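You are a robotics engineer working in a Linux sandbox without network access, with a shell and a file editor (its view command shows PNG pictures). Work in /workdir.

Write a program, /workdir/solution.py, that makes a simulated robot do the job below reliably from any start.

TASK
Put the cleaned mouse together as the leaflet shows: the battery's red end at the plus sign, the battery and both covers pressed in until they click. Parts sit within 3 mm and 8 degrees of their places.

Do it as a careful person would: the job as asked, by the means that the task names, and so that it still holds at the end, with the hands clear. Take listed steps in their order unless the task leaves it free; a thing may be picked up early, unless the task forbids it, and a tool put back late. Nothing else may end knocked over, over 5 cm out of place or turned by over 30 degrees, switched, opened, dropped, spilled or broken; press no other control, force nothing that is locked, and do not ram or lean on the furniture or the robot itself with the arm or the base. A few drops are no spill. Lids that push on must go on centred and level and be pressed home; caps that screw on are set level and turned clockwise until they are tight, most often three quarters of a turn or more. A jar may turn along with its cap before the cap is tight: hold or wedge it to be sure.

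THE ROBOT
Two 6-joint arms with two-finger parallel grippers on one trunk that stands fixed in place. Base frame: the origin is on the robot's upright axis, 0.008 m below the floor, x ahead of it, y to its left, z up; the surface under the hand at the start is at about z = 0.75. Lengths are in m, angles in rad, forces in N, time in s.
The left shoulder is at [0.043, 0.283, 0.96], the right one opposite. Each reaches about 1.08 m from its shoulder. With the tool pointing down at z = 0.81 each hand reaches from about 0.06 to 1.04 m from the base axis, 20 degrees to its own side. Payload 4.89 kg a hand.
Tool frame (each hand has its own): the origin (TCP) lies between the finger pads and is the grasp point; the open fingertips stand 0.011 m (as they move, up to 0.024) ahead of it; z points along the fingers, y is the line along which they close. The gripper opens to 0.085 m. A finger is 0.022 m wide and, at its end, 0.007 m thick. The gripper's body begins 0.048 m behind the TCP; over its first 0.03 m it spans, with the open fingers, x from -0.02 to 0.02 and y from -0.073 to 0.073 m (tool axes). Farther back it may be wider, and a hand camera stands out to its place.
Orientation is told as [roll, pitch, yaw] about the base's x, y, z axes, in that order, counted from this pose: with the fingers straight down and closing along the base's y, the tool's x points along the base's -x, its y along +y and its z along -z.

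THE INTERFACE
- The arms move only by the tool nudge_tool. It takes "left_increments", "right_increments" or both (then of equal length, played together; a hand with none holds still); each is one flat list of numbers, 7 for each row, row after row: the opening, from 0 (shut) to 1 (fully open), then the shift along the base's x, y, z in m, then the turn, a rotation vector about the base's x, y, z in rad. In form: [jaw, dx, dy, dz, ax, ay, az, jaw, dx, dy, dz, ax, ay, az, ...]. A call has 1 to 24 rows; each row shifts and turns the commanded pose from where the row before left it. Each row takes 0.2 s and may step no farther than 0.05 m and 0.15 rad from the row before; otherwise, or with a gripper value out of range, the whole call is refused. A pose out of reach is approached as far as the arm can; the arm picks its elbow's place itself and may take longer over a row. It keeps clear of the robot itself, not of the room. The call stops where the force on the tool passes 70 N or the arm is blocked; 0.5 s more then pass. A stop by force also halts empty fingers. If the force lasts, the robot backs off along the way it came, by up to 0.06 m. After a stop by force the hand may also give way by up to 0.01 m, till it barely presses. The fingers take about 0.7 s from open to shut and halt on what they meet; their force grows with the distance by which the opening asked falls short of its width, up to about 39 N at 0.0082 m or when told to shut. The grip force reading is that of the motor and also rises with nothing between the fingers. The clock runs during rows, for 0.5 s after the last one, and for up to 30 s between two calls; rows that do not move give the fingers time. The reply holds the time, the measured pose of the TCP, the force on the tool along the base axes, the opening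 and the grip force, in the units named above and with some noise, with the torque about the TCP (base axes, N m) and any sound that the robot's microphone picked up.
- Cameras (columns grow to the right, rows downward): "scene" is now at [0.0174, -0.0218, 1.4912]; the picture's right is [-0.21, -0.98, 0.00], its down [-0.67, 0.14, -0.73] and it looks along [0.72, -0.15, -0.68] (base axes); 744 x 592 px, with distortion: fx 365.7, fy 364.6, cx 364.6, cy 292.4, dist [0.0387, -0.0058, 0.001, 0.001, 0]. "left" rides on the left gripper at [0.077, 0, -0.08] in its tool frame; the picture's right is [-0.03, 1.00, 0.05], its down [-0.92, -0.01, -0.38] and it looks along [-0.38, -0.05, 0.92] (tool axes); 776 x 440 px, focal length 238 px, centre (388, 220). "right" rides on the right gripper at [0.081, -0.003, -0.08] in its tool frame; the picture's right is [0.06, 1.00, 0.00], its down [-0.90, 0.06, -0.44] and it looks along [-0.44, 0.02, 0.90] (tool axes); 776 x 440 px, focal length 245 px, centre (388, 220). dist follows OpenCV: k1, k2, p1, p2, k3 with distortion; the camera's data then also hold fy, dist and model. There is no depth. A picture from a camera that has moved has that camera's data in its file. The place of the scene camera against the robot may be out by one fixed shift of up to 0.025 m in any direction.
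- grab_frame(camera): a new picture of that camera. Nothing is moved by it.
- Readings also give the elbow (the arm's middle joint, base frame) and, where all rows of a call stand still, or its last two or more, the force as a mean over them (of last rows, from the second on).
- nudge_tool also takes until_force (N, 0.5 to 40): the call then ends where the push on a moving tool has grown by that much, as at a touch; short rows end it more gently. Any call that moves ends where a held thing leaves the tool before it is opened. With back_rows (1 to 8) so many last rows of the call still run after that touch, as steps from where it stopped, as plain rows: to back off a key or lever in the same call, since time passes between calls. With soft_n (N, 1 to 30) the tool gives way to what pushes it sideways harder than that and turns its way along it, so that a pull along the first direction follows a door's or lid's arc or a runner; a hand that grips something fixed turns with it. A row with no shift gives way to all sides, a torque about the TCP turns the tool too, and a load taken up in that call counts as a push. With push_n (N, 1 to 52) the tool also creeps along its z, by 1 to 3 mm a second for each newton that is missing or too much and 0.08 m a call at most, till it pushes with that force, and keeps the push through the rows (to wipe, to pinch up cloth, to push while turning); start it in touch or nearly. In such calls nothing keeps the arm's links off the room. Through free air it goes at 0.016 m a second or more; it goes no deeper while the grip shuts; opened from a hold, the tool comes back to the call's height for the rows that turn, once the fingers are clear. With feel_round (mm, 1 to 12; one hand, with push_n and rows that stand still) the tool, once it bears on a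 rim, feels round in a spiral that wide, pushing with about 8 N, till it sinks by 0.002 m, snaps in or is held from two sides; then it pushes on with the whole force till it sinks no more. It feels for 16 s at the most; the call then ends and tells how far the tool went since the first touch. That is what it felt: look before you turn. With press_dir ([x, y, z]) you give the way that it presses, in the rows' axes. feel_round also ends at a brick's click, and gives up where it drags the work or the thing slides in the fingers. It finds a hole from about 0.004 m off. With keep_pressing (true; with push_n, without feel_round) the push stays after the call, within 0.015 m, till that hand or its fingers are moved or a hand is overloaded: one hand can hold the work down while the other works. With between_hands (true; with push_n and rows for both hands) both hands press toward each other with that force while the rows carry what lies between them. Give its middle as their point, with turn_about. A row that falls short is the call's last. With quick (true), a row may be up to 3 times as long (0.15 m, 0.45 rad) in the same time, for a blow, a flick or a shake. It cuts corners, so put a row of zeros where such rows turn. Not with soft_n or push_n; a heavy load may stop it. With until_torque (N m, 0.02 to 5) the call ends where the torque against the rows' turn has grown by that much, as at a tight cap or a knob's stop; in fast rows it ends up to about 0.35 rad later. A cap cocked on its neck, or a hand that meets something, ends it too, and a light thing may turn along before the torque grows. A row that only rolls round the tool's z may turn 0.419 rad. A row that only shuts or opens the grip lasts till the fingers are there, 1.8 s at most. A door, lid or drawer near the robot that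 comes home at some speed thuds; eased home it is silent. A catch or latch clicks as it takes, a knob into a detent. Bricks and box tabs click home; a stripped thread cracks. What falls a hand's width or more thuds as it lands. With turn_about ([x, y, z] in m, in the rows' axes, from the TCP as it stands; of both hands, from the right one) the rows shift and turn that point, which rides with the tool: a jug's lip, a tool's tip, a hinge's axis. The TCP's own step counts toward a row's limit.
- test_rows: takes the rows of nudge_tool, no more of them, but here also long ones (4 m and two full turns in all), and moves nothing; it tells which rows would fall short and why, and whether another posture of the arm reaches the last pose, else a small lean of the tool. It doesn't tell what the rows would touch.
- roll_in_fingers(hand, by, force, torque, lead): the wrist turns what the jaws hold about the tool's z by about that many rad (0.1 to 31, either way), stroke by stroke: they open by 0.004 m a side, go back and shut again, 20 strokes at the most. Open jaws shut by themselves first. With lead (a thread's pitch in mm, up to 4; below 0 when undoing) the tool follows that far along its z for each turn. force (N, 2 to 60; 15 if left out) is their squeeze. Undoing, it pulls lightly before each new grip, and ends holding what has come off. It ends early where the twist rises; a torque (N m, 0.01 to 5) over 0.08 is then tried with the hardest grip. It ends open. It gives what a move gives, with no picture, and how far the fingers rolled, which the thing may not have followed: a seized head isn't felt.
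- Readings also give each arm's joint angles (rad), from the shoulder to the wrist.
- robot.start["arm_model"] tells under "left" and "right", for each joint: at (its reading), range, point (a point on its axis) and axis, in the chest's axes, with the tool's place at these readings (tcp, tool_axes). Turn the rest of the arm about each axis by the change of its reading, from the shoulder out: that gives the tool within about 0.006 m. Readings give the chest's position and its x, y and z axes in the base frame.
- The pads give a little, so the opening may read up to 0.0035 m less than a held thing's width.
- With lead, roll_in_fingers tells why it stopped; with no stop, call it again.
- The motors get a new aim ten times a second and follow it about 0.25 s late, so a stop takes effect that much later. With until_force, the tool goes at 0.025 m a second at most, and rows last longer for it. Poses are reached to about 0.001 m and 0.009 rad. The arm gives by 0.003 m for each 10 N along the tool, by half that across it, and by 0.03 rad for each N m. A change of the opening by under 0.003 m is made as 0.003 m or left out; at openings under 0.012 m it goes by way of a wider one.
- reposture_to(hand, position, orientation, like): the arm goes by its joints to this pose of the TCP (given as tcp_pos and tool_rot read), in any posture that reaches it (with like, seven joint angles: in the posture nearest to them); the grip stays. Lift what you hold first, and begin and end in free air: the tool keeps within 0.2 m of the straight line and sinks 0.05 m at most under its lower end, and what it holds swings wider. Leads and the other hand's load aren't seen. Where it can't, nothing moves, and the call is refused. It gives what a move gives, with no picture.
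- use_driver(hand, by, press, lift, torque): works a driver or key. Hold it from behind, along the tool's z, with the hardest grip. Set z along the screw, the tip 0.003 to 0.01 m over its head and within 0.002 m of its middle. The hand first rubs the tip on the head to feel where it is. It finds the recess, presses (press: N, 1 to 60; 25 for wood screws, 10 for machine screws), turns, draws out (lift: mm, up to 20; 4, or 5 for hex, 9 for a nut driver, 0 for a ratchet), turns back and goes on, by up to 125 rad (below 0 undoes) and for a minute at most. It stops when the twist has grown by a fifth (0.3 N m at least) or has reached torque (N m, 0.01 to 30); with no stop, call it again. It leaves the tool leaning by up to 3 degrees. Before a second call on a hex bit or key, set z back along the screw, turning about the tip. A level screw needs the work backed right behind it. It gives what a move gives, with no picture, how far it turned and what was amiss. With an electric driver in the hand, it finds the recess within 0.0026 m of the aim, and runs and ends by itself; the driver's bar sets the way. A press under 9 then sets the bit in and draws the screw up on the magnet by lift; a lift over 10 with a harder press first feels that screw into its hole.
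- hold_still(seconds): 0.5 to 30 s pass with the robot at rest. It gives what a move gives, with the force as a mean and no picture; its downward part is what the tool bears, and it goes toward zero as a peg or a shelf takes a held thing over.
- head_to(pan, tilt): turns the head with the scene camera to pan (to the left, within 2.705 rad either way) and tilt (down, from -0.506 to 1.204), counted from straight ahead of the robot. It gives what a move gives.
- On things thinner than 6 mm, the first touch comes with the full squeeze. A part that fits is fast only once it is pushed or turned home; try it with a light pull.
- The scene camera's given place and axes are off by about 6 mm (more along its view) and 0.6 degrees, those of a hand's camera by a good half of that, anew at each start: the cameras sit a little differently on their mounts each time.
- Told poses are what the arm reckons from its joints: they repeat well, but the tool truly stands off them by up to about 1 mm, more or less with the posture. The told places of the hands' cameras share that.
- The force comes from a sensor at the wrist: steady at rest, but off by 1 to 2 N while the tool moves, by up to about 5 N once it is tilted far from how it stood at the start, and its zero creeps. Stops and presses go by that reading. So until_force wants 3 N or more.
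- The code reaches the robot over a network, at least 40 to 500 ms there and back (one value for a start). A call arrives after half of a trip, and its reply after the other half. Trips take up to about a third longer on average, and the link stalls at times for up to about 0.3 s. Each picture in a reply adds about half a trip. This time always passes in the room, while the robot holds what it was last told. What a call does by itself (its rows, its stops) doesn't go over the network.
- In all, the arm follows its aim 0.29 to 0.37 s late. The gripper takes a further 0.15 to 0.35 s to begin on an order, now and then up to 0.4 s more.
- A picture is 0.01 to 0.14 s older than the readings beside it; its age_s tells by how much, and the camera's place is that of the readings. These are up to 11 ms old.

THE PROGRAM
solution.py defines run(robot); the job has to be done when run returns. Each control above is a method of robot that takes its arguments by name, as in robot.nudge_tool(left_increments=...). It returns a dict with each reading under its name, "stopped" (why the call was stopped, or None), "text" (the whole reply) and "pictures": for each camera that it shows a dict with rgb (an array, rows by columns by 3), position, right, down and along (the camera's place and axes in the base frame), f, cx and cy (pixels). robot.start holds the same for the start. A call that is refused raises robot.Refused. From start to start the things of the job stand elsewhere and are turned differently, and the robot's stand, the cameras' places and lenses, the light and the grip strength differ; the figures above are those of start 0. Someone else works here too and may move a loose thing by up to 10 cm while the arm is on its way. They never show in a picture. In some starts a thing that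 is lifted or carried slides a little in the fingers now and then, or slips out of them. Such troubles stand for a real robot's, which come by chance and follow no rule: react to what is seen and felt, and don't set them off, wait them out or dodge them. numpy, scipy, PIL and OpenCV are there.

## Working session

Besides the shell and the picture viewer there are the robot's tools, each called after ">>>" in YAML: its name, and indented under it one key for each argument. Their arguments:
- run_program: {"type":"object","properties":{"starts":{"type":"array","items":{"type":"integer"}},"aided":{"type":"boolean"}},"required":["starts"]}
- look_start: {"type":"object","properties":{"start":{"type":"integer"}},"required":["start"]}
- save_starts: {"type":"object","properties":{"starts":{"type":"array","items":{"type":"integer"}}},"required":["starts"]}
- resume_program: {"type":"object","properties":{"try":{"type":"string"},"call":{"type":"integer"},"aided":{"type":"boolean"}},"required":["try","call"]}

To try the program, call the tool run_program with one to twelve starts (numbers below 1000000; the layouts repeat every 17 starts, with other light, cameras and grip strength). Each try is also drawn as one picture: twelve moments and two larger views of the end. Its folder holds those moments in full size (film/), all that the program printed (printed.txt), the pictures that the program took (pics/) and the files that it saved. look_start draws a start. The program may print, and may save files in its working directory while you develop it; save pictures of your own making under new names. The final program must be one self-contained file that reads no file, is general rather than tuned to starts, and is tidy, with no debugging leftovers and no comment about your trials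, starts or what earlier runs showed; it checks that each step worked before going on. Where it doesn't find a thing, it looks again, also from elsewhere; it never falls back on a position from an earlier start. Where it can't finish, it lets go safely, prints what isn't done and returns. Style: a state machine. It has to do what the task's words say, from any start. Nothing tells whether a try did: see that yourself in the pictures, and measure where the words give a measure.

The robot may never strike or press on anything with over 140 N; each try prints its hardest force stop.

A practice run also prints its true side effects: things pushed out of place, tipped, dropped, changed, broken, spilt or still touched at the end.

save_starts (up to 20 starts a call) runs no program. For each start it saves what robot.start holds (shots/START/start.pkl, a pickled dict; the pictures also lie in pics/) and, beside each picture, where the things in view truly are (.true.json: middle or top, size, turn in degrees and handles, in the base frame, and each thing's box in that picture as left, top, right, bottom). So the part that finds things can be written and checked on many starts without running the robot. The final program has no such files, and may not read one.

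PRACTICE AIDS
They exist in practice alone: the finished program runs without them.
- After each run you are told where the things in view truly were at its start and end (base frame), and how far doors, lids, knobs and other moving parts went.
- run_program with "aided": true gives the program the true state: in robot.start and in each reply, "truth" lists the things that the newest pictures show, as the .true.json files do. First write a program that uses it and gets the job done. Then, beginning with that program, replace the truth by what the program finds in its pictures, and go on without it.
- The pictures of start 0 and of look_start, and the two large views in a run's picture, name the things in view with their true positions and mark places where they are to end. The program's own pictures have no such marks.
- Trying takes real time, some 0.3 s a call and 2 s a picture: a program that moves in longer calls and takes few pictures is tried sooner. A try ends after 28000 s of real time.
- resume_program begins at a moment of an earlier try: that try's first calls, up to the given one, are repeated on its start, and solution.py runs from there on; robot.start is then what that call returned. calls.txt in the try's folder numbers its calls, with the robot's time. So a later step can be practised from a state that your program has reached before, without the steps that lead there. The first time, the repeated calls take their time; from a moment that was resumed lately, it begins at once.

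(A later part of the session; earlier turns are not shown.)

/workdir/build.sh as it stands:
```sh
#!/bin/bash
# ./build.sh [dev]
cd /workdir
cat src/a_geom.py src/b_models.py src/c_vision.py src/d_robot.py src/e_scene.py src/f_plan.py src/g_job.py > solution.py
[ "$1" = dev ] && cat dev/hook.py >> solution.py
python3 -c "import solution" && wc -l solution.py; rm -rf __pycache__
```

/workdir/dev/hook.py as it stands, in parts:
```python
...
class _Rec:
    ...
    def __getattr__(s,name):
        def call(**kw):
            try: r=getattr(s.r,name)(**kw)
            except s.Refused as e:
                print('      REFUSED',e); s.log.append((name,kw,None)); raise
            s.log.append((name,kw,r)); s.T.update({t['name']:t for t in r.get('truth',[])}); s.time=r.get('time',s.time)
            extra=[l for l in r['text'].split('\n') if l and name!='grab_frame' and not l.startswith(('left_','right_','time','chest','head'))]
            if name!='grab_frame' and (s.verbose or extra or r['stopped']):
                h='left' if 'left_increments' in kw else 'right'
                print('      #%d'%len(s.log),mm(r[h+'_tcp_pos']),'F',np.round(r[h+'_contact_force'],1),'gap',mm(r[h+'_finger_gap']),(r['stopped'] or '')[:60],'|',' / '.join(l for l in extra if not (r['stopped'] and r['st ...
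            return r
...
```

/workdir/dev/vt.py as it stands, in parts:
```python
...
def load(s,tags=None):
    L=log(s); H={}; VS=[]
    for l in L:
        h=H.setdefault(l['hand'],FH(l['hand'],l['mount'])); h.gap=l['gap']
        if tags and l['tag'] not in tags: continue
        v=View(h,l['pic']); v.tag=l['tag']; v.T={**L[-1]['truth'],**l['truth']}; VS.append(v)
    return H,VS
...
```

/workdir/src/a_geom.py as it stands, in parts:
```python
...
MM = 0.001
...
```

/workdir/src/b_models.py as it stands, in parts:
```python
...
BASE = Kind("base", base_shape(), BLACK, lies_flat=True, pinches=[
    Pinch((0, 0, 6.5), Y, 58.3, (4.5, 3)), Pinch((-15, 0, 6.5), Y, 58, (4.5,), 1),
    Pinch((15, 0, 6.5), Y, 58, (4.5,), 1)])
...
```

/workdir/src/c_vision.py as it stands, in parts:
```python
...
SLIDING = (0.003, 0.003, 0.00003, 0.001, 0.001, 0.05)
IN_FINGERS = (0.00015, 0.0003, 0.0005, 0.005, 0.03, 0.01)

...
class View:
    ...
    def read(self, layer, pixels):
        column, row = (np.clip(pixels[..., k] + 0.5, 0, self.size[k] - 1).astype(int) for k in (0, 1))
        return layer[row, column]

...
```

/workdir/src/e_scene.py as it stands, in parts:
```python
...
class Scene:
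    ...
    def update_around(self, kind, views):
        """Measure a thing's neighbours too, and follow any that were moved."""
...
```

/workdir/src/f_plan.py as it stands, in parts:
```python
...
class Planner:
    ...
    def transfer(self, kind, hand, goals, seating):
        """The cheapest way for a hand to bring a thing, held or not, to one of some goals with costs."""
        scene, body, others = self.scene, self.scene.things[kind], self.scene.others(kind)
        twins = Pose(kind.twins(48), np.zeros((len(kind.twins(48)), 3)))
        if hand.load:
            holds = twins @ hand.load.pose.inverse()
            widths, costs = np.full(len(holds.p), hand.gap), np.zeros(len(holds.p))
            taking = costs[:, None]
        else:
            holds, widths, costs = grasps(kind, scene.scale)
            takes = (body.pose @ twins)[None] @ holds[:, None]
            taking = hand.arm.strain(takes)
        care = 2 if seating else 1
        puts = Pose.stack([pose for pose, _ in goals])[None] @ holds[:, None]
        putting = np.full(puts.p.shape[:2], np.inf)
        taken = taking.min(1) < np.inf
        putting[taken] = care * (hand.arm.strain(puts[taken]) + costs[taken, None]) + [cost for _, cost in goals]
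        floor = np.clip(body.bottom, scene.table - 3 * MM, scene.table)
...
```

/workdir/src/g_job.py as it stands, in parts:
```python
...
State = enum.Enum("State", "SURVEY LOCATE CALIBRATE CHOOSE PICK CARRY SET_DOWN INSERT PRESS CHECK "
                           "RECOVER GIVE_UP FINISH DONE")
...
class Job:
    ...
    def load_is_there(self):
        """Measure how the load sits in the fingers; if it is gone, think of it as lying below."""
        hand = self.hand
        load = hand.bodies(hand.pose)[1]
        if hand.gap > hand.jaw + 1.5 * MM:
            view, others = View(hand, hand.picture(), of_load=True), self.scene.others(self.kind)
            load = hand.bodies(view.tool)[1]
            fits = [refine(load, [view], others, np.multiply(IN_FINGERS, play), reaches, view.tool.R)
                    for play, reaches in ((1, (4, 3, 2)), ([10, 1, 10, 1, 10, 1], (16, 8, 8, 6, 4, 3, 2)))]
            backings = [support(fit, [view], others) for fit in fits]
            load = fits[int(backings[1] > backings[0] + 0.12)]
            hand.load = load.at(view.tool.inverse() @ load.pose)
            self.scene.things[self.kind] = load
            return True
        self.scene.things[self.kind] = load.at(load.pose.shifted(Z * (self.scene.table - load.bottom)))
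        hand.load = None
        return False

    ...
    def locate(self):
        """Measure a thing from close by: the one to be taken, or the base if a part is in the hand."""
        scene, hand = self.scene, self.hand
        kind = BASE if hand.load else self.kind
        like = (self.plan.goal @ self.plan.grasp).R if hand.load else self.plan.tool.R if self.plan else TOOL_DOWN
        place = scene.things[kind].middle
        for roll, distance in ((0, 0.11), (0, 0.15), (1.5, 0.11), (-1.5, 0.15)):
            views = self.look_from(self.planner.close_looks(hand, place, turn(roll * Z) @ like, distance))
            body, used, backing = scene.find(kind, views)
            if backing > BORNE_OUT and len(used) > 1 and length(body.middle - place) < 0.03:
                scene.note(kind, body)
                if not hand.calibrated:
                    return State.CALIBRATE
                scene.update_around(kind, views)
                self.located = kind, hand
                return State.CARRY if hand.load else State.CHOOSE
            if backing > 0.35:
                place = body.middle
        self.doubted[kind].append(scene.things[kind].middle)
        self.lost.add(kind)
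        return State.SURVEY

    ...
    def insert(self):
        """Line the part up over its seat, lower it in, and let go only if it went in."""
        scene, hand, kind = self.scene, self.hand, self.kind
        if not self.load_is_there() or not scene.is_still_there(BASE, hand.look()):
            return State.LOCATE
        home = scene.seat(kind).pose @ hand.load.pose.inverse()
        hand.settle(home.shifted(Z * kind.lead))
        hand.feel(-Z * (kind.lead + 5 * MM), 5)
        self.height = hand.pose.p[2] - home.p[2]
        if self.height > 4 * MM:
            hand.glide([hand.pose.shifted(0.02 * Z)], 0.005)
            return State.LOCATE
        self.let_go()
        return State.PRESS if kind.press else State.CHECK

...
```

```bash
cd /workdir; sed -i "s/l.startswith(('left_','right_','time','chest','head'))/l.startswith(('left_','right_','time','chest','head','left joints','right joints'))/" dev/hook.py; awk '/^(INSERT|PRESS)/{v=1} /^(CHECK|LOCATE|CHOOSE|SURVEY|CARRY|PICK)/{v=0} {if ($0 ~ /^      #/ && !v && $0 ~ /[0-9]  \| [a-z]* joints allow[^\/]*$/) next; sub(/[a-z]* joints allow[^]]*\]/,""); print}' runs/008_start0/printed.txt | head -150 | cut -c1-220
```

```text
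SURVEY base left #2 t=0
    find leaflet [1121. -163.  878.] tilt 0 n 3 sup 0.61 err [-5.5 -1.2  4.9] yaw 90 (true tilt 0) 1.3s
    find base [ 810. -139.  760.] tilt 0 n 4 sup 0.81 err [-5.9 -1.9  3.2] yaw 1 (true tilt 0) 3.2s
LOCATE base right #21 t=38
    find base [ 813. -140.  763.] tilt 0 n 3 sup 0.85 err [-3.4 -3.1  5.7] yaw 0 (true tilt 0) 1.2s
CALIBRATE base right #28 t=51
    mount [ 0.4  0.8  6.7 -2.2  0.7  4.1] scale 0.9453 table 0.7498 err [-0.3 -0.1 -0.3] yaw 0 (true tilt 0)
CHOOSE base right #44 t=83
    find parts rest [816. 152. 758.] tilt 0 n 4 sup 0.67 err [ 2.4 -1.1  1.3] yaw -0 (true tilt 180) 0.6s
    find palm cover [ 675. -270.  763.] tilt 2 n 2 sup 0.94 err [ 0.3 -0.3  0. ] yaw 1 (true tilt 0) 2.7s
    find button cover [ 856. -327.  763.] tilt 2 n 4 sup 0.86 err [-0.3 -0.4 -0.1] yaw -0 (true tilt 0) 2.3s
    find circuit board [760.  24. 762.] tilt 1 n 4 sup 0.75 err [ 1.7 -0.8  2.4] yaw -0 (true tilt 0) 0.8s
    find scroll wheel [943. -44. 760.] tilt 2 n 4 sup 0.65 err [ 1.1 -0.9  0.1] yaw -2 (true tilt 0) 0.5s
    find battery [796. -54. 756.] tilt 2 n 4 sup 0.66 err [ 0.5 -0.2 -0.6] yaw 0 (true tilt 0) 1.2s
    find receiver [761. -94. 759.] tilt 2 n 4 sup 0.80 err [ 0.2 -0.5 -1. ] yaw 2 (true tilt 0) 1.7s
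    plan circuit board right cost 0.2 SEAT w 17.4 open 37.4 tilt 1/0 tip [ 3.8  0.  10.9] goal [ 787. -136.  753.] 0.1s
LOCATE circuit board right #44 t=83
    find circuit board [758.  25. 760.] tilt 0 n 3 sup 0.89 err [-0.3  0.3 -0.4] yaw -0 (true tilt 0) 0.8s
    find scroll wheel none 0.1s
CHOOSE circuit board right #53 t=116
    plan circuit board right cost 0.1 SEAT w 17.4 open 37.4 tilt 0/0 tip [ 3.8  0.  10.9] goal [ 787. -133.  754.] 0.0s
PICK circuit board right #53 t=116
    load d [-0.1  0.5 -0.4 -0.5 21.6 -5.2] gap 17.3 err [-0.3  0.2  0.3] yaw -0 (true tilt 0)
LOCATE circuit board right #64 t=133
    find base [ 816. -137.  757.] tilt 0 n 3 sup 0.82 err [-0.2 -0.4 -0.5] yaw 0 (true tilt 0) 0.5s
    find scroll wheel [943. -43. 760.] tilt 0 n 2 sup 0.65 err [ 0.7 -0.2  0.4] yaw 3 (true tilt 0) 0.2s
CARRY circuit board right #71 t=144
    load d [-0.  -0.2  0.  -0.9 10.7  2.3] gap 17.3 err [ 0.6 -0.6  0.6] yaw 1 (true tilt 15)
    plan circuit board right cost 0.2 SEAT w 17.3 open 17.3 tilt 14/2 tip [ 4.   0.3 10.8] goal [ 787. -136.  753.] 0.0s
INSERT circuit board right #73 t=148
    load d [ -0.    0.1   0.    0.2 -24.5  -0.4] gap 17.3 err [-0.4 -0.8  0.1] yaw 0 (true tilt 2)
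      #76 [ 783.6 -135.9  798.3] F [ 0.4  0.9 -0.1] gap 17.3  | 
      #77 [ 783.6 -136.3  787.9] F [0.  0.7 0.3] gap 17.3 stopped in row 17 (right hand): the force on the tool change | 
      #78 [ 783.6 -136.3  787.9] F [0.  0.5 0.2] gap 20.9  | 
      #79 [ 783.7 -136.4  800.1] F [ 0.6  0.8 -0.7] gap 20.9  | 
      #80 [ 783.7 -135.2  824.8] F [-0.2  0.8 -0.1] gap 20.9  | 
    height 0.4
CHECK circuit board right #80 t=157
    checked sup 0.79 [-0.2  0.3  0.6] ang 0.6 seat err [ 0.2 -0.5 -0.4] yaw 1 (true tilt 0) base err [-0.5 -0.7 -0.5] yaw -0 (true tilt 0)
CHOOSE circuit board right #86 t=166
    plan scroll wheel right cost 1.1 SEAT w 6.6 open 26.6 tilt 19/0 tip [0.  0.  4.1] goal [ 783. -136.  770.] 0.2s
LOCATE scroll wheel right #86 t=166
    find scroll wheel [942. -44. 760.] tilt 1 n 3 sup 0.86 err [-0.1 -0.7  0.1] yaw 0 (true tilt 0) 0.6s
CHOOSE scroll wheel right #92 t=174
    plan scroll wheel right cost 1.2 SEAT w 6.6 open 26.6 tilt 20/0 tip [0.  0.  4.1] goal [ 783. -137.  770.] 0.2s
PICK scroll wheel right #92 t=174
    load d [-0.   0.3 -0.3 -0.2 -0.9  2.6] gap 5.6 err [ 0.  -0.3 -0.2] yaw -1 (true tilt 1)
LOCATE scroll wheel right #103 t=192
    find base [ 816. -138.  761.] tilt 0 n 3 sup 0.80 err [-0.3 -0.7 -0.5] yaw -0 (true tilt 0) 0.7s
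    find scroll wheel none 0.0s
CARRY scroll wheel right #109 t=198
    load d [-0.1  0.  -0.3 -0.  -1.3  0.4] gap 5.6 err [-0.6 -0.8  0.2] yaw -3 (true tilt 9)
    plan scroll wheel right cost 0.7 SEAT w 5.6 open 5.6 tilt 14/1 tip [0.4 0.4 3.3] goal [ 784. -136.  770.] 0.0s
INSERT scroll wheel right #111 t=202
    load d [ 0.   0.2  0.1 -0.2  0.7  1.5] gap 5.6 err [ 0.3 -0.8  0.2] yaw -1 (true tilt 21)
      #114 [ 783.5 -136.4  805.8] F [-0.5  0.9  0.1] gap 5.6  | 
      #115 [ 783.  -137.2  805.7] F [0.1 1.1 0. ] gap 5.6  | 
      #116 [ 782.9 -137.2  805.6] F [ 0.1  0.9 -0.4] gap 5.6  | 
      #117 [ 783.3 -136.2  805.6] F [-0.1  0.6 -0.5] gap 5.6  | 
      #118 [ 784.1 -136.3  798.1] F [0.  0.4 0.4] gap 5.6 stopped in row 14 (right hand): the force on the tool change | 
      #119 [ 784.1 -136.3  798.1] F [ 0.1  0.1 -0.4] gap 12.8  | 
      #120 [ 784.4 -136.3  809.5] F [ 0.3  1.  -0.9] gap 12.8  | 
      #121 [ 784.3 -136.5  834.4] F [ 0.4  0.5 -0.1] gap 12.8  | 
    height 0.5
CHECK scroll wheel right #121 t=215
    checked sup 0.79 [0.3 0.2 0.6] ang 1.5 seat err [-0.4 -0.6  0.2] yaw 1 (true tilt 3) base err [-0.3 -0.8 -0.4] yaw -0 (true tilt 0)
CHOOSE scroll wheel right #127 t=223
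    plan battery right cost 0.8 SEAT w 13.2 open 33.2 tilt 2/1 tip [ 0.   0.  -3.8] goal [ 840. -135.  759.] 0.9s
LOCATE battery right #127 t=223
    find battery [796. -54. 757.] tilt 1 n 3 sup 0.88 err [ 0.1  0.1 -0.3] yaw -0 (true tilt 0) 0.6s
CHOOSE battery right #135 t=241
    plan battery right cost 0.8 SEAT w 13.2 open 33.2 tilt 1/1 tip [ 0.   0.  -3.8] goal [ 840. -135.  759.] 0.7s
PICK battery right #135 t=241
    load d [-0.1  0.3 -0.1  0.  -1.6  1.1] gap 13.1 err [ 0.4 -0.7  0.6] yaw -0 (true tilt 3)
LOCATE battery right #146 t=257
    find base [ 816. -138.  765.] tilt 1 n 3 sup 0.79 err [-0.2 -0.8 -0.6] yaw -0 (true tilt 0) 0.8s
    find battery none 0.0s
CARRY battery right #153 t=268
    load d [-0.1  0.1 -0.1  0.  -4.5 -1.8] gap 13.1 err [-0.2 -0.   0.5] yaw -0 (true tilt 3)
    plan battery right cost 1.2 SEAT w 13.1 open 13.1 tilt 0/1 tip [ 0.5  0.4 -4. ] goal [ 840. -135.  759.] 0.0s
INSERT battery right #155 t=272
    load d [ 0.   0.1  0.1 -0.1  4.5  1.8] gap 13.1 err [-0.9 -0.6  0.9] yaw -0 (true tilt 2)
      #158 [ 839.2 -135.4  791. ] F [ 0.2  0.3 -0.1] gap 13.1  | 
      #159 [ 839.2 -135.5  790.9] F [0.  0.5 0. ] gap 13.1  | 
      #160 [ 840.2 -135.6  790.7] F [-0.1  0.7 -0.4] gap 13.1  | 
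      #161 [ 839.2 -135.2  790.9] F [ 0.4  0.5 -0.1] gap 13.1  | 
      #162 [ 838.9 -134.8  783.7] F [ 0.3  0.4 -0.2] gap 13.1 stopped in row 13 (right hand): the force on the tool change | 
      #163 [ 838.8 -136.   804.3] F [ 0.1  0.8 -0.7] gap 13.1  | 
    height 4.6
LOCATE battery right #163 t=283
    find base none 1.7s
    find base [ 548. -345.  762.] tilt 0 n 2 sup 0.16 err [-204.1 -157.2  -53.3] yaw 2 (true tilt 1) 1.5s
    find base [484. -59. 762.] tilt 0 n 2 sup 0.08 err [-358.1    5.   -42.2] yaw -150 (true tilt 3) 1.8s
    find base [ 548. -334.  762.] tilt 0 n 2 sup 0.16 err [-203.8 -146.4  -52.1] yaw 1 (true tilt 4) 1.6s
SURVEY battery right #190 t=331
    find base [846. 515. 759.] tilt 0 n 4 sup 0.11 err [  22.6  918.  -196.1] yaw -2 (true tilt 14) 1.3s
SURVEY battery right #208 t=364
    find base [ 518. -391.  764.] tilt 0 n 1 sup 0.17 err [-310.   122.7 -193.7] yaw -35 (true tilt 11) 0.4s
SURVEY battery right #226 t=396
    find base [570.  96. 761.] tilt 0 n 2 sup 0.13 err [-256.2  387.8 -194.8] yaw -63 (true tilt 20) 0.5s
SURVEY battery right #244 t=428
    find base [ 750. -732.  763.] tilt 0 n 3 sup 0.17 err [ -73.8 -129.6 -192.3] yaw -1 (true tilt 17) 1.4s
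SURVEY battery right #262 t=458
GIVE_UP battery right #262 t=458
FINISH battery right #262 t=458
Not done: battery, receiver, button cover, palm cover not in place.
```

View /workdir/runs/008_start0/film.png

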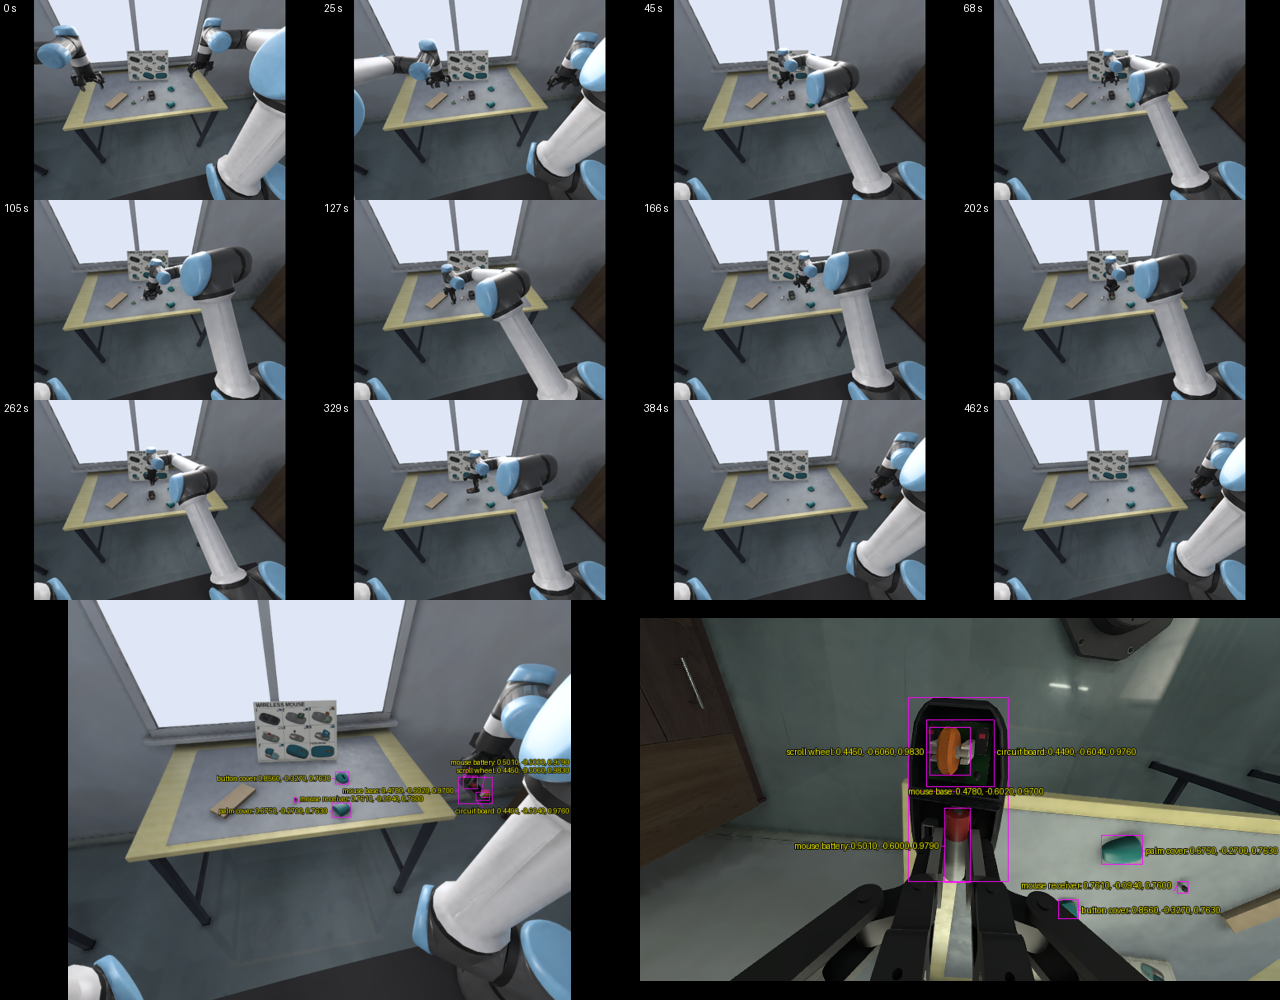

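```bash
cd /workdir
python3 - <<'EOF'
p='/workdir/src/g_job.py'; s=open(p).read()
s=s.replace("if self.height > 4 * MM:","if self.height > 7 * MM:")
s=s.replace("""                scene.update_around(kind, views)
                self.located = kind, hand
                return State.CARRY if hand.load else State.CHOOSE
""","""                if hand.load:
                    return State.CARRY
                scene.update_around(kind, views)
                self.located = kind, hand
                return State.CHOOSE
""")
open(p,'w').write(s)
p='/workdir/src/c_vision.py'; s=open(p).read()
s=s.replace("IN_FINGERS = (0.00015, 0.0003, 0.0005, 0.005, 0.03, 0.01)","IN_FINGERS = (0.00015, 0.0003, 0.0005, 0.003, 0.004, 0.005)")
open(p,'w').write(s)
p='/workdir/src/g_job.py'; s=open(p).read()
s=s.replace("[10, 1, 10, 1, 10, 1]","[10, 1, 10, 1, 50, 1]")
open(p,'w').write(s)
EOF
./build.sh dev
```

```text
1697 solution.py
```

>>> run_program:
  starts: [0]
  aided: true

```text
start 0: the program ran to its end; ended at 721 s after 429 calls; force stops 0; side effects: wm buttons is still touched; picture: runs/009_start0/film.png
truly, at the start (base frame, m): mouse base middle [0.816, -0.137, 0.757], turned 177.0 degrees; circuit board middle [0.758, 0.025, 0.76], turned -76.0 degrees; scroll wheel middle [0.942, -0.043, 0.76], turned -154.0 degrees; mouse receiver middle [0.761, -0.094, 0.76], turned -150.0 degrees; mouse battery middle [0.796, -0.054, 0.757], turned -36.0 degrees; button cover middle [0.856, -0.327, 0.763], turned -161.0 degrees; palm cover middle [0.675, -0.27, 0.763], turned 112.0 degrees; parts rest middle [0.814, 0.153, 0.757], turned -42.0 degrees
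truly, at the end (base frame, m): mouse base middle [0.514, -0.6, 0.975], turned -179.0 degrees; circuit board middle [0.485, -0.601, 0.98], turned -179.0 degrees; scroll wheel middle [0.481, -0.601, 0.988], turned 1.0 degrees; mouse receiver middle [0.536, -0.614, 0.98], turned -179.0 degrees; mouse battery middle [0.537, -0.596, 0.977], turned -179.0 degrees; button cover middle [0.483, -0.6, 0.99], turned -180.0 degrees; palm cover middle [0.675, -0.27, 0.763], turned 112.0 degrees
.8 -1.1 25.2] gap 16.0  | heard: snap
      #283 [ 780.9 -138.   801.9] F [-6.4 -0.3 31.4] gap 16.4  | 
      #284 [ 781.3 -138.   801.5] F [-7.7 -0.6 36.6] gap 16.4  | 
      #285 [ 781.6 -138.   801.4] F [-7. -1. 42.] gap 16.7  | 
      #286 [ 781.9 -137.9  801.4] F [-9.  -1.4 47.4] gap 17.3  | 
      #287 [ 781.  -138.5  814.3] F [ 0.2  1.  -0.3] gap 15.7 stopped in row 8 (right hand): the held thing left the tool; | 
RECOVER button cover right #287 t=477
CHOOSE button cover right #288 t=478
    plan button cover right cost 1.4 SEAT w 54.2 open 74.2 tilt 0/0 tip [14.2  0.   1.2] goal [ 817. -139.  759.] 0.3s
LOCATE button cover right #288 t=478
    find button cover [ 789. -138.  772.] tilt 1 n 3 sup 0.86 err [ 0.2 -0.4  0.2] yaw -0 (true tilt 0) 1.8s
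    find palm cover none 1.6s
CHOOSE button cover right #294 t=486
    plan button cover right cost 2.0 SEAT w 54.2 open 74.2 tilt 1/0 tip [14.2  0.   2.8] goal [ 819. -139.  759.] 0.3s
PICK button cover right #294 t=486
    load d [-0.1  0.5 -0.   0.1 -0.4 -0.1] gap 54.7 err [-0.4 -0.6  0. ] yaw -0 (true tilt 0)
LOCATE button cover right #305 t=505
    find base none 0.0s
    find base none 0.0s
    find base [585.  65. 778.] tilt 0 n 1 sup 0.15 err [-246.8   97.9  -50.7] yaw 143 (true tilt 0) 1.3s
    find base [ 547. -362.  763.] tilt 0 n 2 sup 0.18 err [-210.6 -133.1  -65.7] yaw 169 (true tilt 0) 1.2s
SURVEY button cover right #331 t=543
    find base [ 561. -120.  771.] tilt 0 n 1 sup 0.19 err [-297.9  280.2 -195.3] yaw 86 (true tilt 12) 1.4s
SURVEY button cover right #349 t=576
    find base [ 518. -390.  764.] tilt 0 n 1 sup 0.19 err [-337.7  102.6 -202.1] yaw -33 (true tilt 12) 0.5s
SURVEY button cover right #367 t=608
    find base [1050. -512.  792.] tilt 0 n 1 sup 0.28 err [ 192.5 -204.6 -174.3] yaw 24 (true tilt 11) 0.8s
LOCATE button cover right #385 t=640
    find base [ 992. -619.  762.] tilt 0 n 1 sup 0.24 err [ 97.5 -83.1 -79.5] yaw 0 (true tilt 28) 1.3s
    find base none 0.0s
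    find base [ 949. -722.  787.] tilt 0 n 2 sup 0.12 err [ -46.5 -307.4  -42.1] yaw -153 (true tilt 14) 1.1s
    find base [ 990. -605.  773.] tilt 0 n 1 sup 0.32 err [ 96.  -69.1 -67.9] yaw 10 (true tilt 28) 1.3s
SURVEY button cover right #410 t=683
    find base [ 753. -731.  764.] tilt 0 n 3 sup 0.16 err [-106.4 -131.5 -202.3] yaw -2 (true tilt 11) 1.6s
SURVEY button cover right #428 t=716
GIVE_UP button cover right #428 t=716
FINISH button cover right #428 t=716
Not done: button cover, palm cover not in place.
```

```bash
cd /workdir; sed -n '/^INSERT battery/,/^RECOVER/p' runs/009_start0/printed.txt | cut -c1-200; python3 - <<'EOF'
import pickle
st,L=pickle.load(open('/workdir/runs/009_start0/log.pkl','rb'))
seen=set()
for n,k,r in L:
    if r and r.get('stopped'):
        s=r['stopped'][18:]
        if s[-40:] not in seen: seen.add(s[-40:]); print(r['stopped'])
for n,k,r in L:
    if r and 'heard' in r['text']: print([k for k in r if not k.startswith(('left','right'))], r.get('heard'))
EOF
```

```text
INSERT battery right #169 t=293
    load d [ 0.1  0.1  0.1 -0.   0.1  1.3] gap 13.1 err [-0.7  0.4  0.2] yaw 0 (true tilt 3)
      #172 [ 839.6 -135.5  791.3] F [ 0.   0.6 -0.4] gap 13.1  | 
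      #173 [ 839.5 -135.3  792.4] F [-0.1  0.5 -0.3] gap 13.1  | 
      #174 [ 839.4 -135.6  791.6] F [0.1 0.3 0.3] gap 13.1  | 
      #175 [ 839.4 -135.6  791.6] F [0.1 0.3 0.2] gap 13.1  | 
      #176 [ 839.5 -134.9  784.3] F [0.2 0.7 0.1] gap 13.1 stopped in row 13 (right hand): the force on the tool change | 
      #177 [ 839.7 -134.9  784.1] F [0.3 0.7 0. ] gap 16.0  | 
      #178 [ 839.7 -134.8  796.8] F [-0.1 -0.1 -0.8] gap 16.0  | 
      #179 [ 839.7 -134.9  821.7] F [ 0.2  1.  -0.1] gap 16.0  | 
    height 4.6
PRESS battery right #179 t=306
      #180 [ 839.7 -135.   799.8] F [0.1 0.7 0.7] gap 0.0  | 
      #181 [ 839.8 -134.9  793.4] F [-0.4  0.6  1.4] gap 0.0 stopped in row 12 (right hand): the force on the tool change | 
      #182 [ 839.9 -134.8  793.2] F [-1.3  0.4  5.8] gap 0.0  | 
      #183 [ 839.9 -134.4  789.5] F [-0.8  0.4  3.2] gap 0.0  | heard: snap
      #184 [ 840.  -134.5  789.1] F [-2.6 -0.4  9.1] gap 0.0  | 
      #185 [ 840.  -134.6  789.1] F [-3.1  1.1 14.7] gap 0.0  | 
      #186 [ 840.1 -134.6  789. ] F [-5.9 -1.4 20.3] gap 0.0  | 
      #187 [ 839.9 -134.7  788.7] F [-4.8 -1.8 25.4] gap 0.0  | 
      #188 [ 840.1 -134.7  788.7] F [-8.7 -2.2 29.4] gap 0.0  | 
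      #189 [ 840.  -134.7  788.7] F [-7.3 -2.8 34.7] gap 0.0  | 
      #190 [ 840.1 -134.6  788.6] F [-8.9 -3.3 40.1] gap 0.0  | 
      #191 [ 840.1 -134.6  788.6] F [-11.   -3.6  45.4] gap 0.0  | 
      #192 [ 840.1 -134.6  788.6] F [-12.4  -4.1  51.1] gap 0.0  | 
      #193 [ 839.7 -134.7  808.3] F [-0.3  0.8 -0.6] gap 0.0  | 
    height -1.0
CHECK battery right #193 t=331
    checked sup 0.85 [ 0.6 -0.2  0.8] ang 2.2 seat err [ 0.7 -0.3  0.1] yaw -0 (true tilt 2) base err [ 0.  -0.5 -0.3] yaw 1 (true tilt 0)
CHOOSE battery right #199 t=338
    plan receiver right cost 0.1 SEAT w 6.0 open 26.0 tilt 1/0 tip [ 0.  0. 12.] goal [ 839. -154.  752.] 0.3s
LOCATE receiver right #199 t=338
    find receiver [761. -94. 760.] tilt 0 n 3 sup 0.84 err [-0.1 -0.3 -0.4] yaw -0 (true tilt 0) 1.2s
    find palm cover none 0.0s
CHOOSE receiver right #205 t=348
    plan receiver right cost 0.1 SEAT w 6.0 open 26.0 tilt 0/0 tip [ 0.  0. 12.] goal [ 839. -154.  753.] 0.2s
PICK receiver right #205 t=348
    load d [-0.1  0.6 -0.3 -0.   0.4  0.8] gap 6.5 err [ 0.2 -0.6  0.1] yaw -0 (true tilt 1)
LOCATE receiver right #216 t=364
    find base [ 817. -138.  765.] tilt 0 n 3 sup 0.75 err [-0.1 -0.5 -0.5] yaw 1 (true tilt 0) 1.6s
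CARRY receiver right #222 t=373
    load d [-0.   0.2 -0.  -0.1  0.1  0.1] gap 6.5 err [ 0.4 -0.7  0.2] yaw 0 (true tilt 1)
    plan receiver right cost 0.0 SEAT w 6.5 open 6.5 tilt 0/0 tip [ 0.1  0.8 11.5] goal [ 839. -154.  752.] 0.0s
INSERT receiver right #224 t=379
    load d [-0.   0.1  0.  -0.   0.   0.1] gap 5.9 err [-0.3 -0.3  0.3] yaw -0 (true tilt 1)
      #227 [ 838.8 -154.5  798.5] F [ 0.6  0.4 -0.1] gap 5.9  | 
      #228 [ 838.4 -155.3  798.3] F [0.5 0.6 0.1] gap 5.9  | 
      #229 [ 838.8 -154.5  798.5] F [ 0.4  0.4 -0.4] gap 5.9  | 
      #230 [ 838.5 -155.4  797.3] F [0.4 0.9 0.1] gap 5.9  | 
      #231 [ 838.7 -155.4  788.4] F [0.4 0.7 0.5] gap 5.9 stopped in row 15 (right hand): the force on the tool change | 
      #232 [ 838.7 -155.4  788.5] F [0.4 0.6 0. ] gap 12.8  | 
      #233 [ 838.7 -155.   800.2] F [ 0.7  0.6 -0.5] gap 12.8  | 
      #234 [ 838.7 -155.2  825.6] F [ 0.5  1.3 -0.9] gap 12.8  | 
    height 0.3
PRESS receiver right #234 t=392
      #235 [ 838.8 -154.2  805.6] F [0.7 0.9 0.2] gap 0.0  | 
      #236 [ 839.3 -154.   795.6] F [0.9 0.5 0.6] gap 0.0 stopped in row 16 (right hand): the force on the tool change | 
      #237 [ 838.9 -153.9  815.2] F [ 0.9  1.  -0.2] gap 0.0  | 
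    height -0.1
CHECK receiver right #237 t=400
    checked sup 0.66 [-0.4  0.   0.6] ang 5.6 seat err [-0.1  0.1  0.2] yaw -1 (true tilt 0) base err [ 0.1 -0.1 -0.3] yaw 0 (true tilt 0)
CHOOSE receiver right #243 t=407
    plan button cover right cost 0.9 SEAT w 54.2 open 74.2 tilt 2/0 tip [14.2  0.   1.2] goal [ 817. -139.  759.] 0.1s
LOCATE button cover right #243 t=407
    find button cover [ 856. -327.  763.] tilt 0 n 3 sup 0.91 err [-0.3  0.3 -0.5] yaw -0 (true tilt 0) 1.2s
CHOOSE button cover right #249 t=415
    plan button cover right cost 0.9 SEAT w 54.2 open 74.2 tilt 0/0 tip [14.2  0.   1.2] goal [ 817. -139.  759.] 0.0s
PICK button cover right #249 t=415
    load d [-0.1 -0.   0.4  0.1  0.6  0.9] gap 51.7 err [ 0.1 -1.2 -0.1] yaw 1 (true tilt 1)
LOCATE button cover right #260 t=431
    find base [ 817. -139.  765.] tilt 0 n 3 sup 0.75 err [ 0.1 -0.1 -0.5] yaw 0 (true tilt 0) 1.3s
CARRY button cover right #266 t=440
    load d [-0.2  0.1  0.4 -0.6 -0.7  1.6] gap 51.7 err [-1.1 -0.6 -0.9] yaw 1 (true tilt 1)
    plan button cover right cost 1.0 SEAT w 51.7 open 51.7 tilt 0/0 tip [13.7  0.1  2.3] goal [ 817. -139.  759.] 0.0s
INSERT button cover right #268 t=446
    load d [ 0.3  0.7 -1.1  0.7  0.3  5.9] gap 54.4 err [-0.1 -0.3  0.5] yaw 0 (true tilt 1)
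      #271 [ 803.7 -139.7  789.7] F [0.2 0.9 0. ] gap 54.7  | 
      #272 [ 804.3 -139.6  782. ] F [0.6 0.8 1.5] gap 54.7 stopped in row 14 (right hand): the force on the tool change | 
      #273 [ 804.3 -139.6  782.1] F [ 0.4  0.8 -0.1] gap 58.0  | 
      #274 [ 804.4 -139.6  793.4] F [ 0.5  0.7 -0.1] gap 58.0  | 
      #275 [ 804.4 -139.6  818.4] F [0.3 0.7 0. ] gap 58.0  | 
    height 1.3
PRESS button cover right #275 t=455
      #276 [ 779.7 -138.1  813.7] F [0.7 0.8 0.1] gap 15.7  | 
      #277 [ 780.4 -138.1  803.8] F [0.2 0.4 1.5] gap 15.7 stopped in row 15 (right hand): the force on the tool change | 
      #278 [ 780.5 -138.1  803.4] F [-0.8  0.3  5.9] gap 15.7  | 
      #279 [ 780.4 -138.   803.4] F [-0.1 -0.2 12. ] gap 15.7  | 
      #280 [ 780.6 -137.9  803.2] F [-1.  -0.4 15.6] gap 15.7  | 
      #281 [ 781.1 -137.9  802.6] F [-2.6 -0.6 20.9] gap 16.0  | 
      #282 [ 780.7 -138.   802. ] F [-4.8 -1.1 25.2] gap 16.0  | heard: snap
      #283 [ 780.9 -138.   801.9] F [-6.4 -0.3 31.4] gap 16.4  | 
      #284 [ 781.3 -138.   801.5] F [-7.7 -0.6 36.6] gap 16.4  | 
      #285 [ 781.6 -138.   801.4] F [-7. -1. 42.] gap 16.7  | 
      #286 [ 781.9 -137.9  801.4] F [-9.  -1.4 47.4] gap 17.3  | 
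      #287 [ 781.  -138.5  814.3] F [ 0.2  1.  -0.3] gap 15.7 stopped in row 8 (right hand): the held thing left the tool; | 
RECOVER button cover right #287 t=477Traceback (most recent call last):
  File "<stdin>", line 2, in <module>
FileNotFoundError: [Errno 2] No such file or directory: '/workdir/runs/009_start0/log.pkl'
```

```bash
cd /workdir; ls -la runs/009_start0 runs/008_start0; ls runs/009_start0/pics | wc -l; grep -c grab runs/009_start0/calls.txt; ls runs/009_start0/pics | head -12; ls runs/009_start0/pics | tail -4; python3 - <<'EOF'
import pickle,cv2,glob,numpy as np
st,L=pickle.load(open('/workdir/runs/008_start0/log.pkl','rb'))
seen=set()
for n,k,r in L:
    if r and r.get('stopped'):
        print(r['stopped'])
G=[r for n,k,r in L if n=='grab_frame']; F=sorted(glob.glob('/workdir/runs/008_start0/pics/*.png')); print(len(G),len(F))
a=cv2.imdecode(list(G[5]['pictures'].values())[0]['rgb'],1)
for f in F[:12]:
    b=cv2.imread(f)[...,::-1]
    if b.shape==a.shape: print(f,np.abs(a.astype(int)-b).max())
EOF
```

```text
runs/008_start0:
total 1228
drwxr-xr-x  4 agent agent    4096 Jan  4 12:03 .
drwxr-xr-x 24 agent agent    4096 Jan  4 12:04 ..
-rw-r--r--  1 agent agent    5889 Jan  1  1970 calls.txt
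drwxr-xr-x  2 agent agent    4096 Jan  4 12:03 film
-rw-r--r--  1 agent agent 1105657 Jan  1  1970 film.png
drwxr-xr-x  2 agent agent   12288 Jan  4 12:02 pics
-rw-r--r--  1 agent agent   26127 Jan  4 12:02 printed.txt
-rw-r--r--  1 agent agent   84810 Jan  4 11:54 solution.py

runs/009_start0:
total 1212
drwxr-xr-x  4 agent agent    4096 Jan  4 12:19 .
drwxr-xr-x 24 agent agent    4096 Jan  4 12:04 ..
-rw-r--r--  1 agent agent    9707 Jan  1  1970 calls.txt
drwxr-xr-x  2 agent agent    4096 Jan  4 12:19 film
-rw-r--r--  1 agent agent 1099804 Jan  1  1970 film.png
drwxr-xr-x  2 agent agent   12288 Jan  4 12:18 pics
-rw-r--r--  1 agent agent   14766 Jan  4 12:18 printed.txt
-rw-r--r--  1 agent agent   84880 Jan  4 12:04 solution.py
328
161
000_left.json
000_left.png
000_right.json
000_right.png
000_scene.json
000_scene.png
001_left.json
001_left.png
002_right.json
002_right.png
006_right.json
006_right.png
474_right.json
474_right.png
476_right.json
476_right.pngTraceback (most recent call last):
  File "<stdin>", line 2, in <module>
FileNotFoundError: [Errno 2] No such file or directory: '/workdir/runs/008_start0/log.pkl'
```

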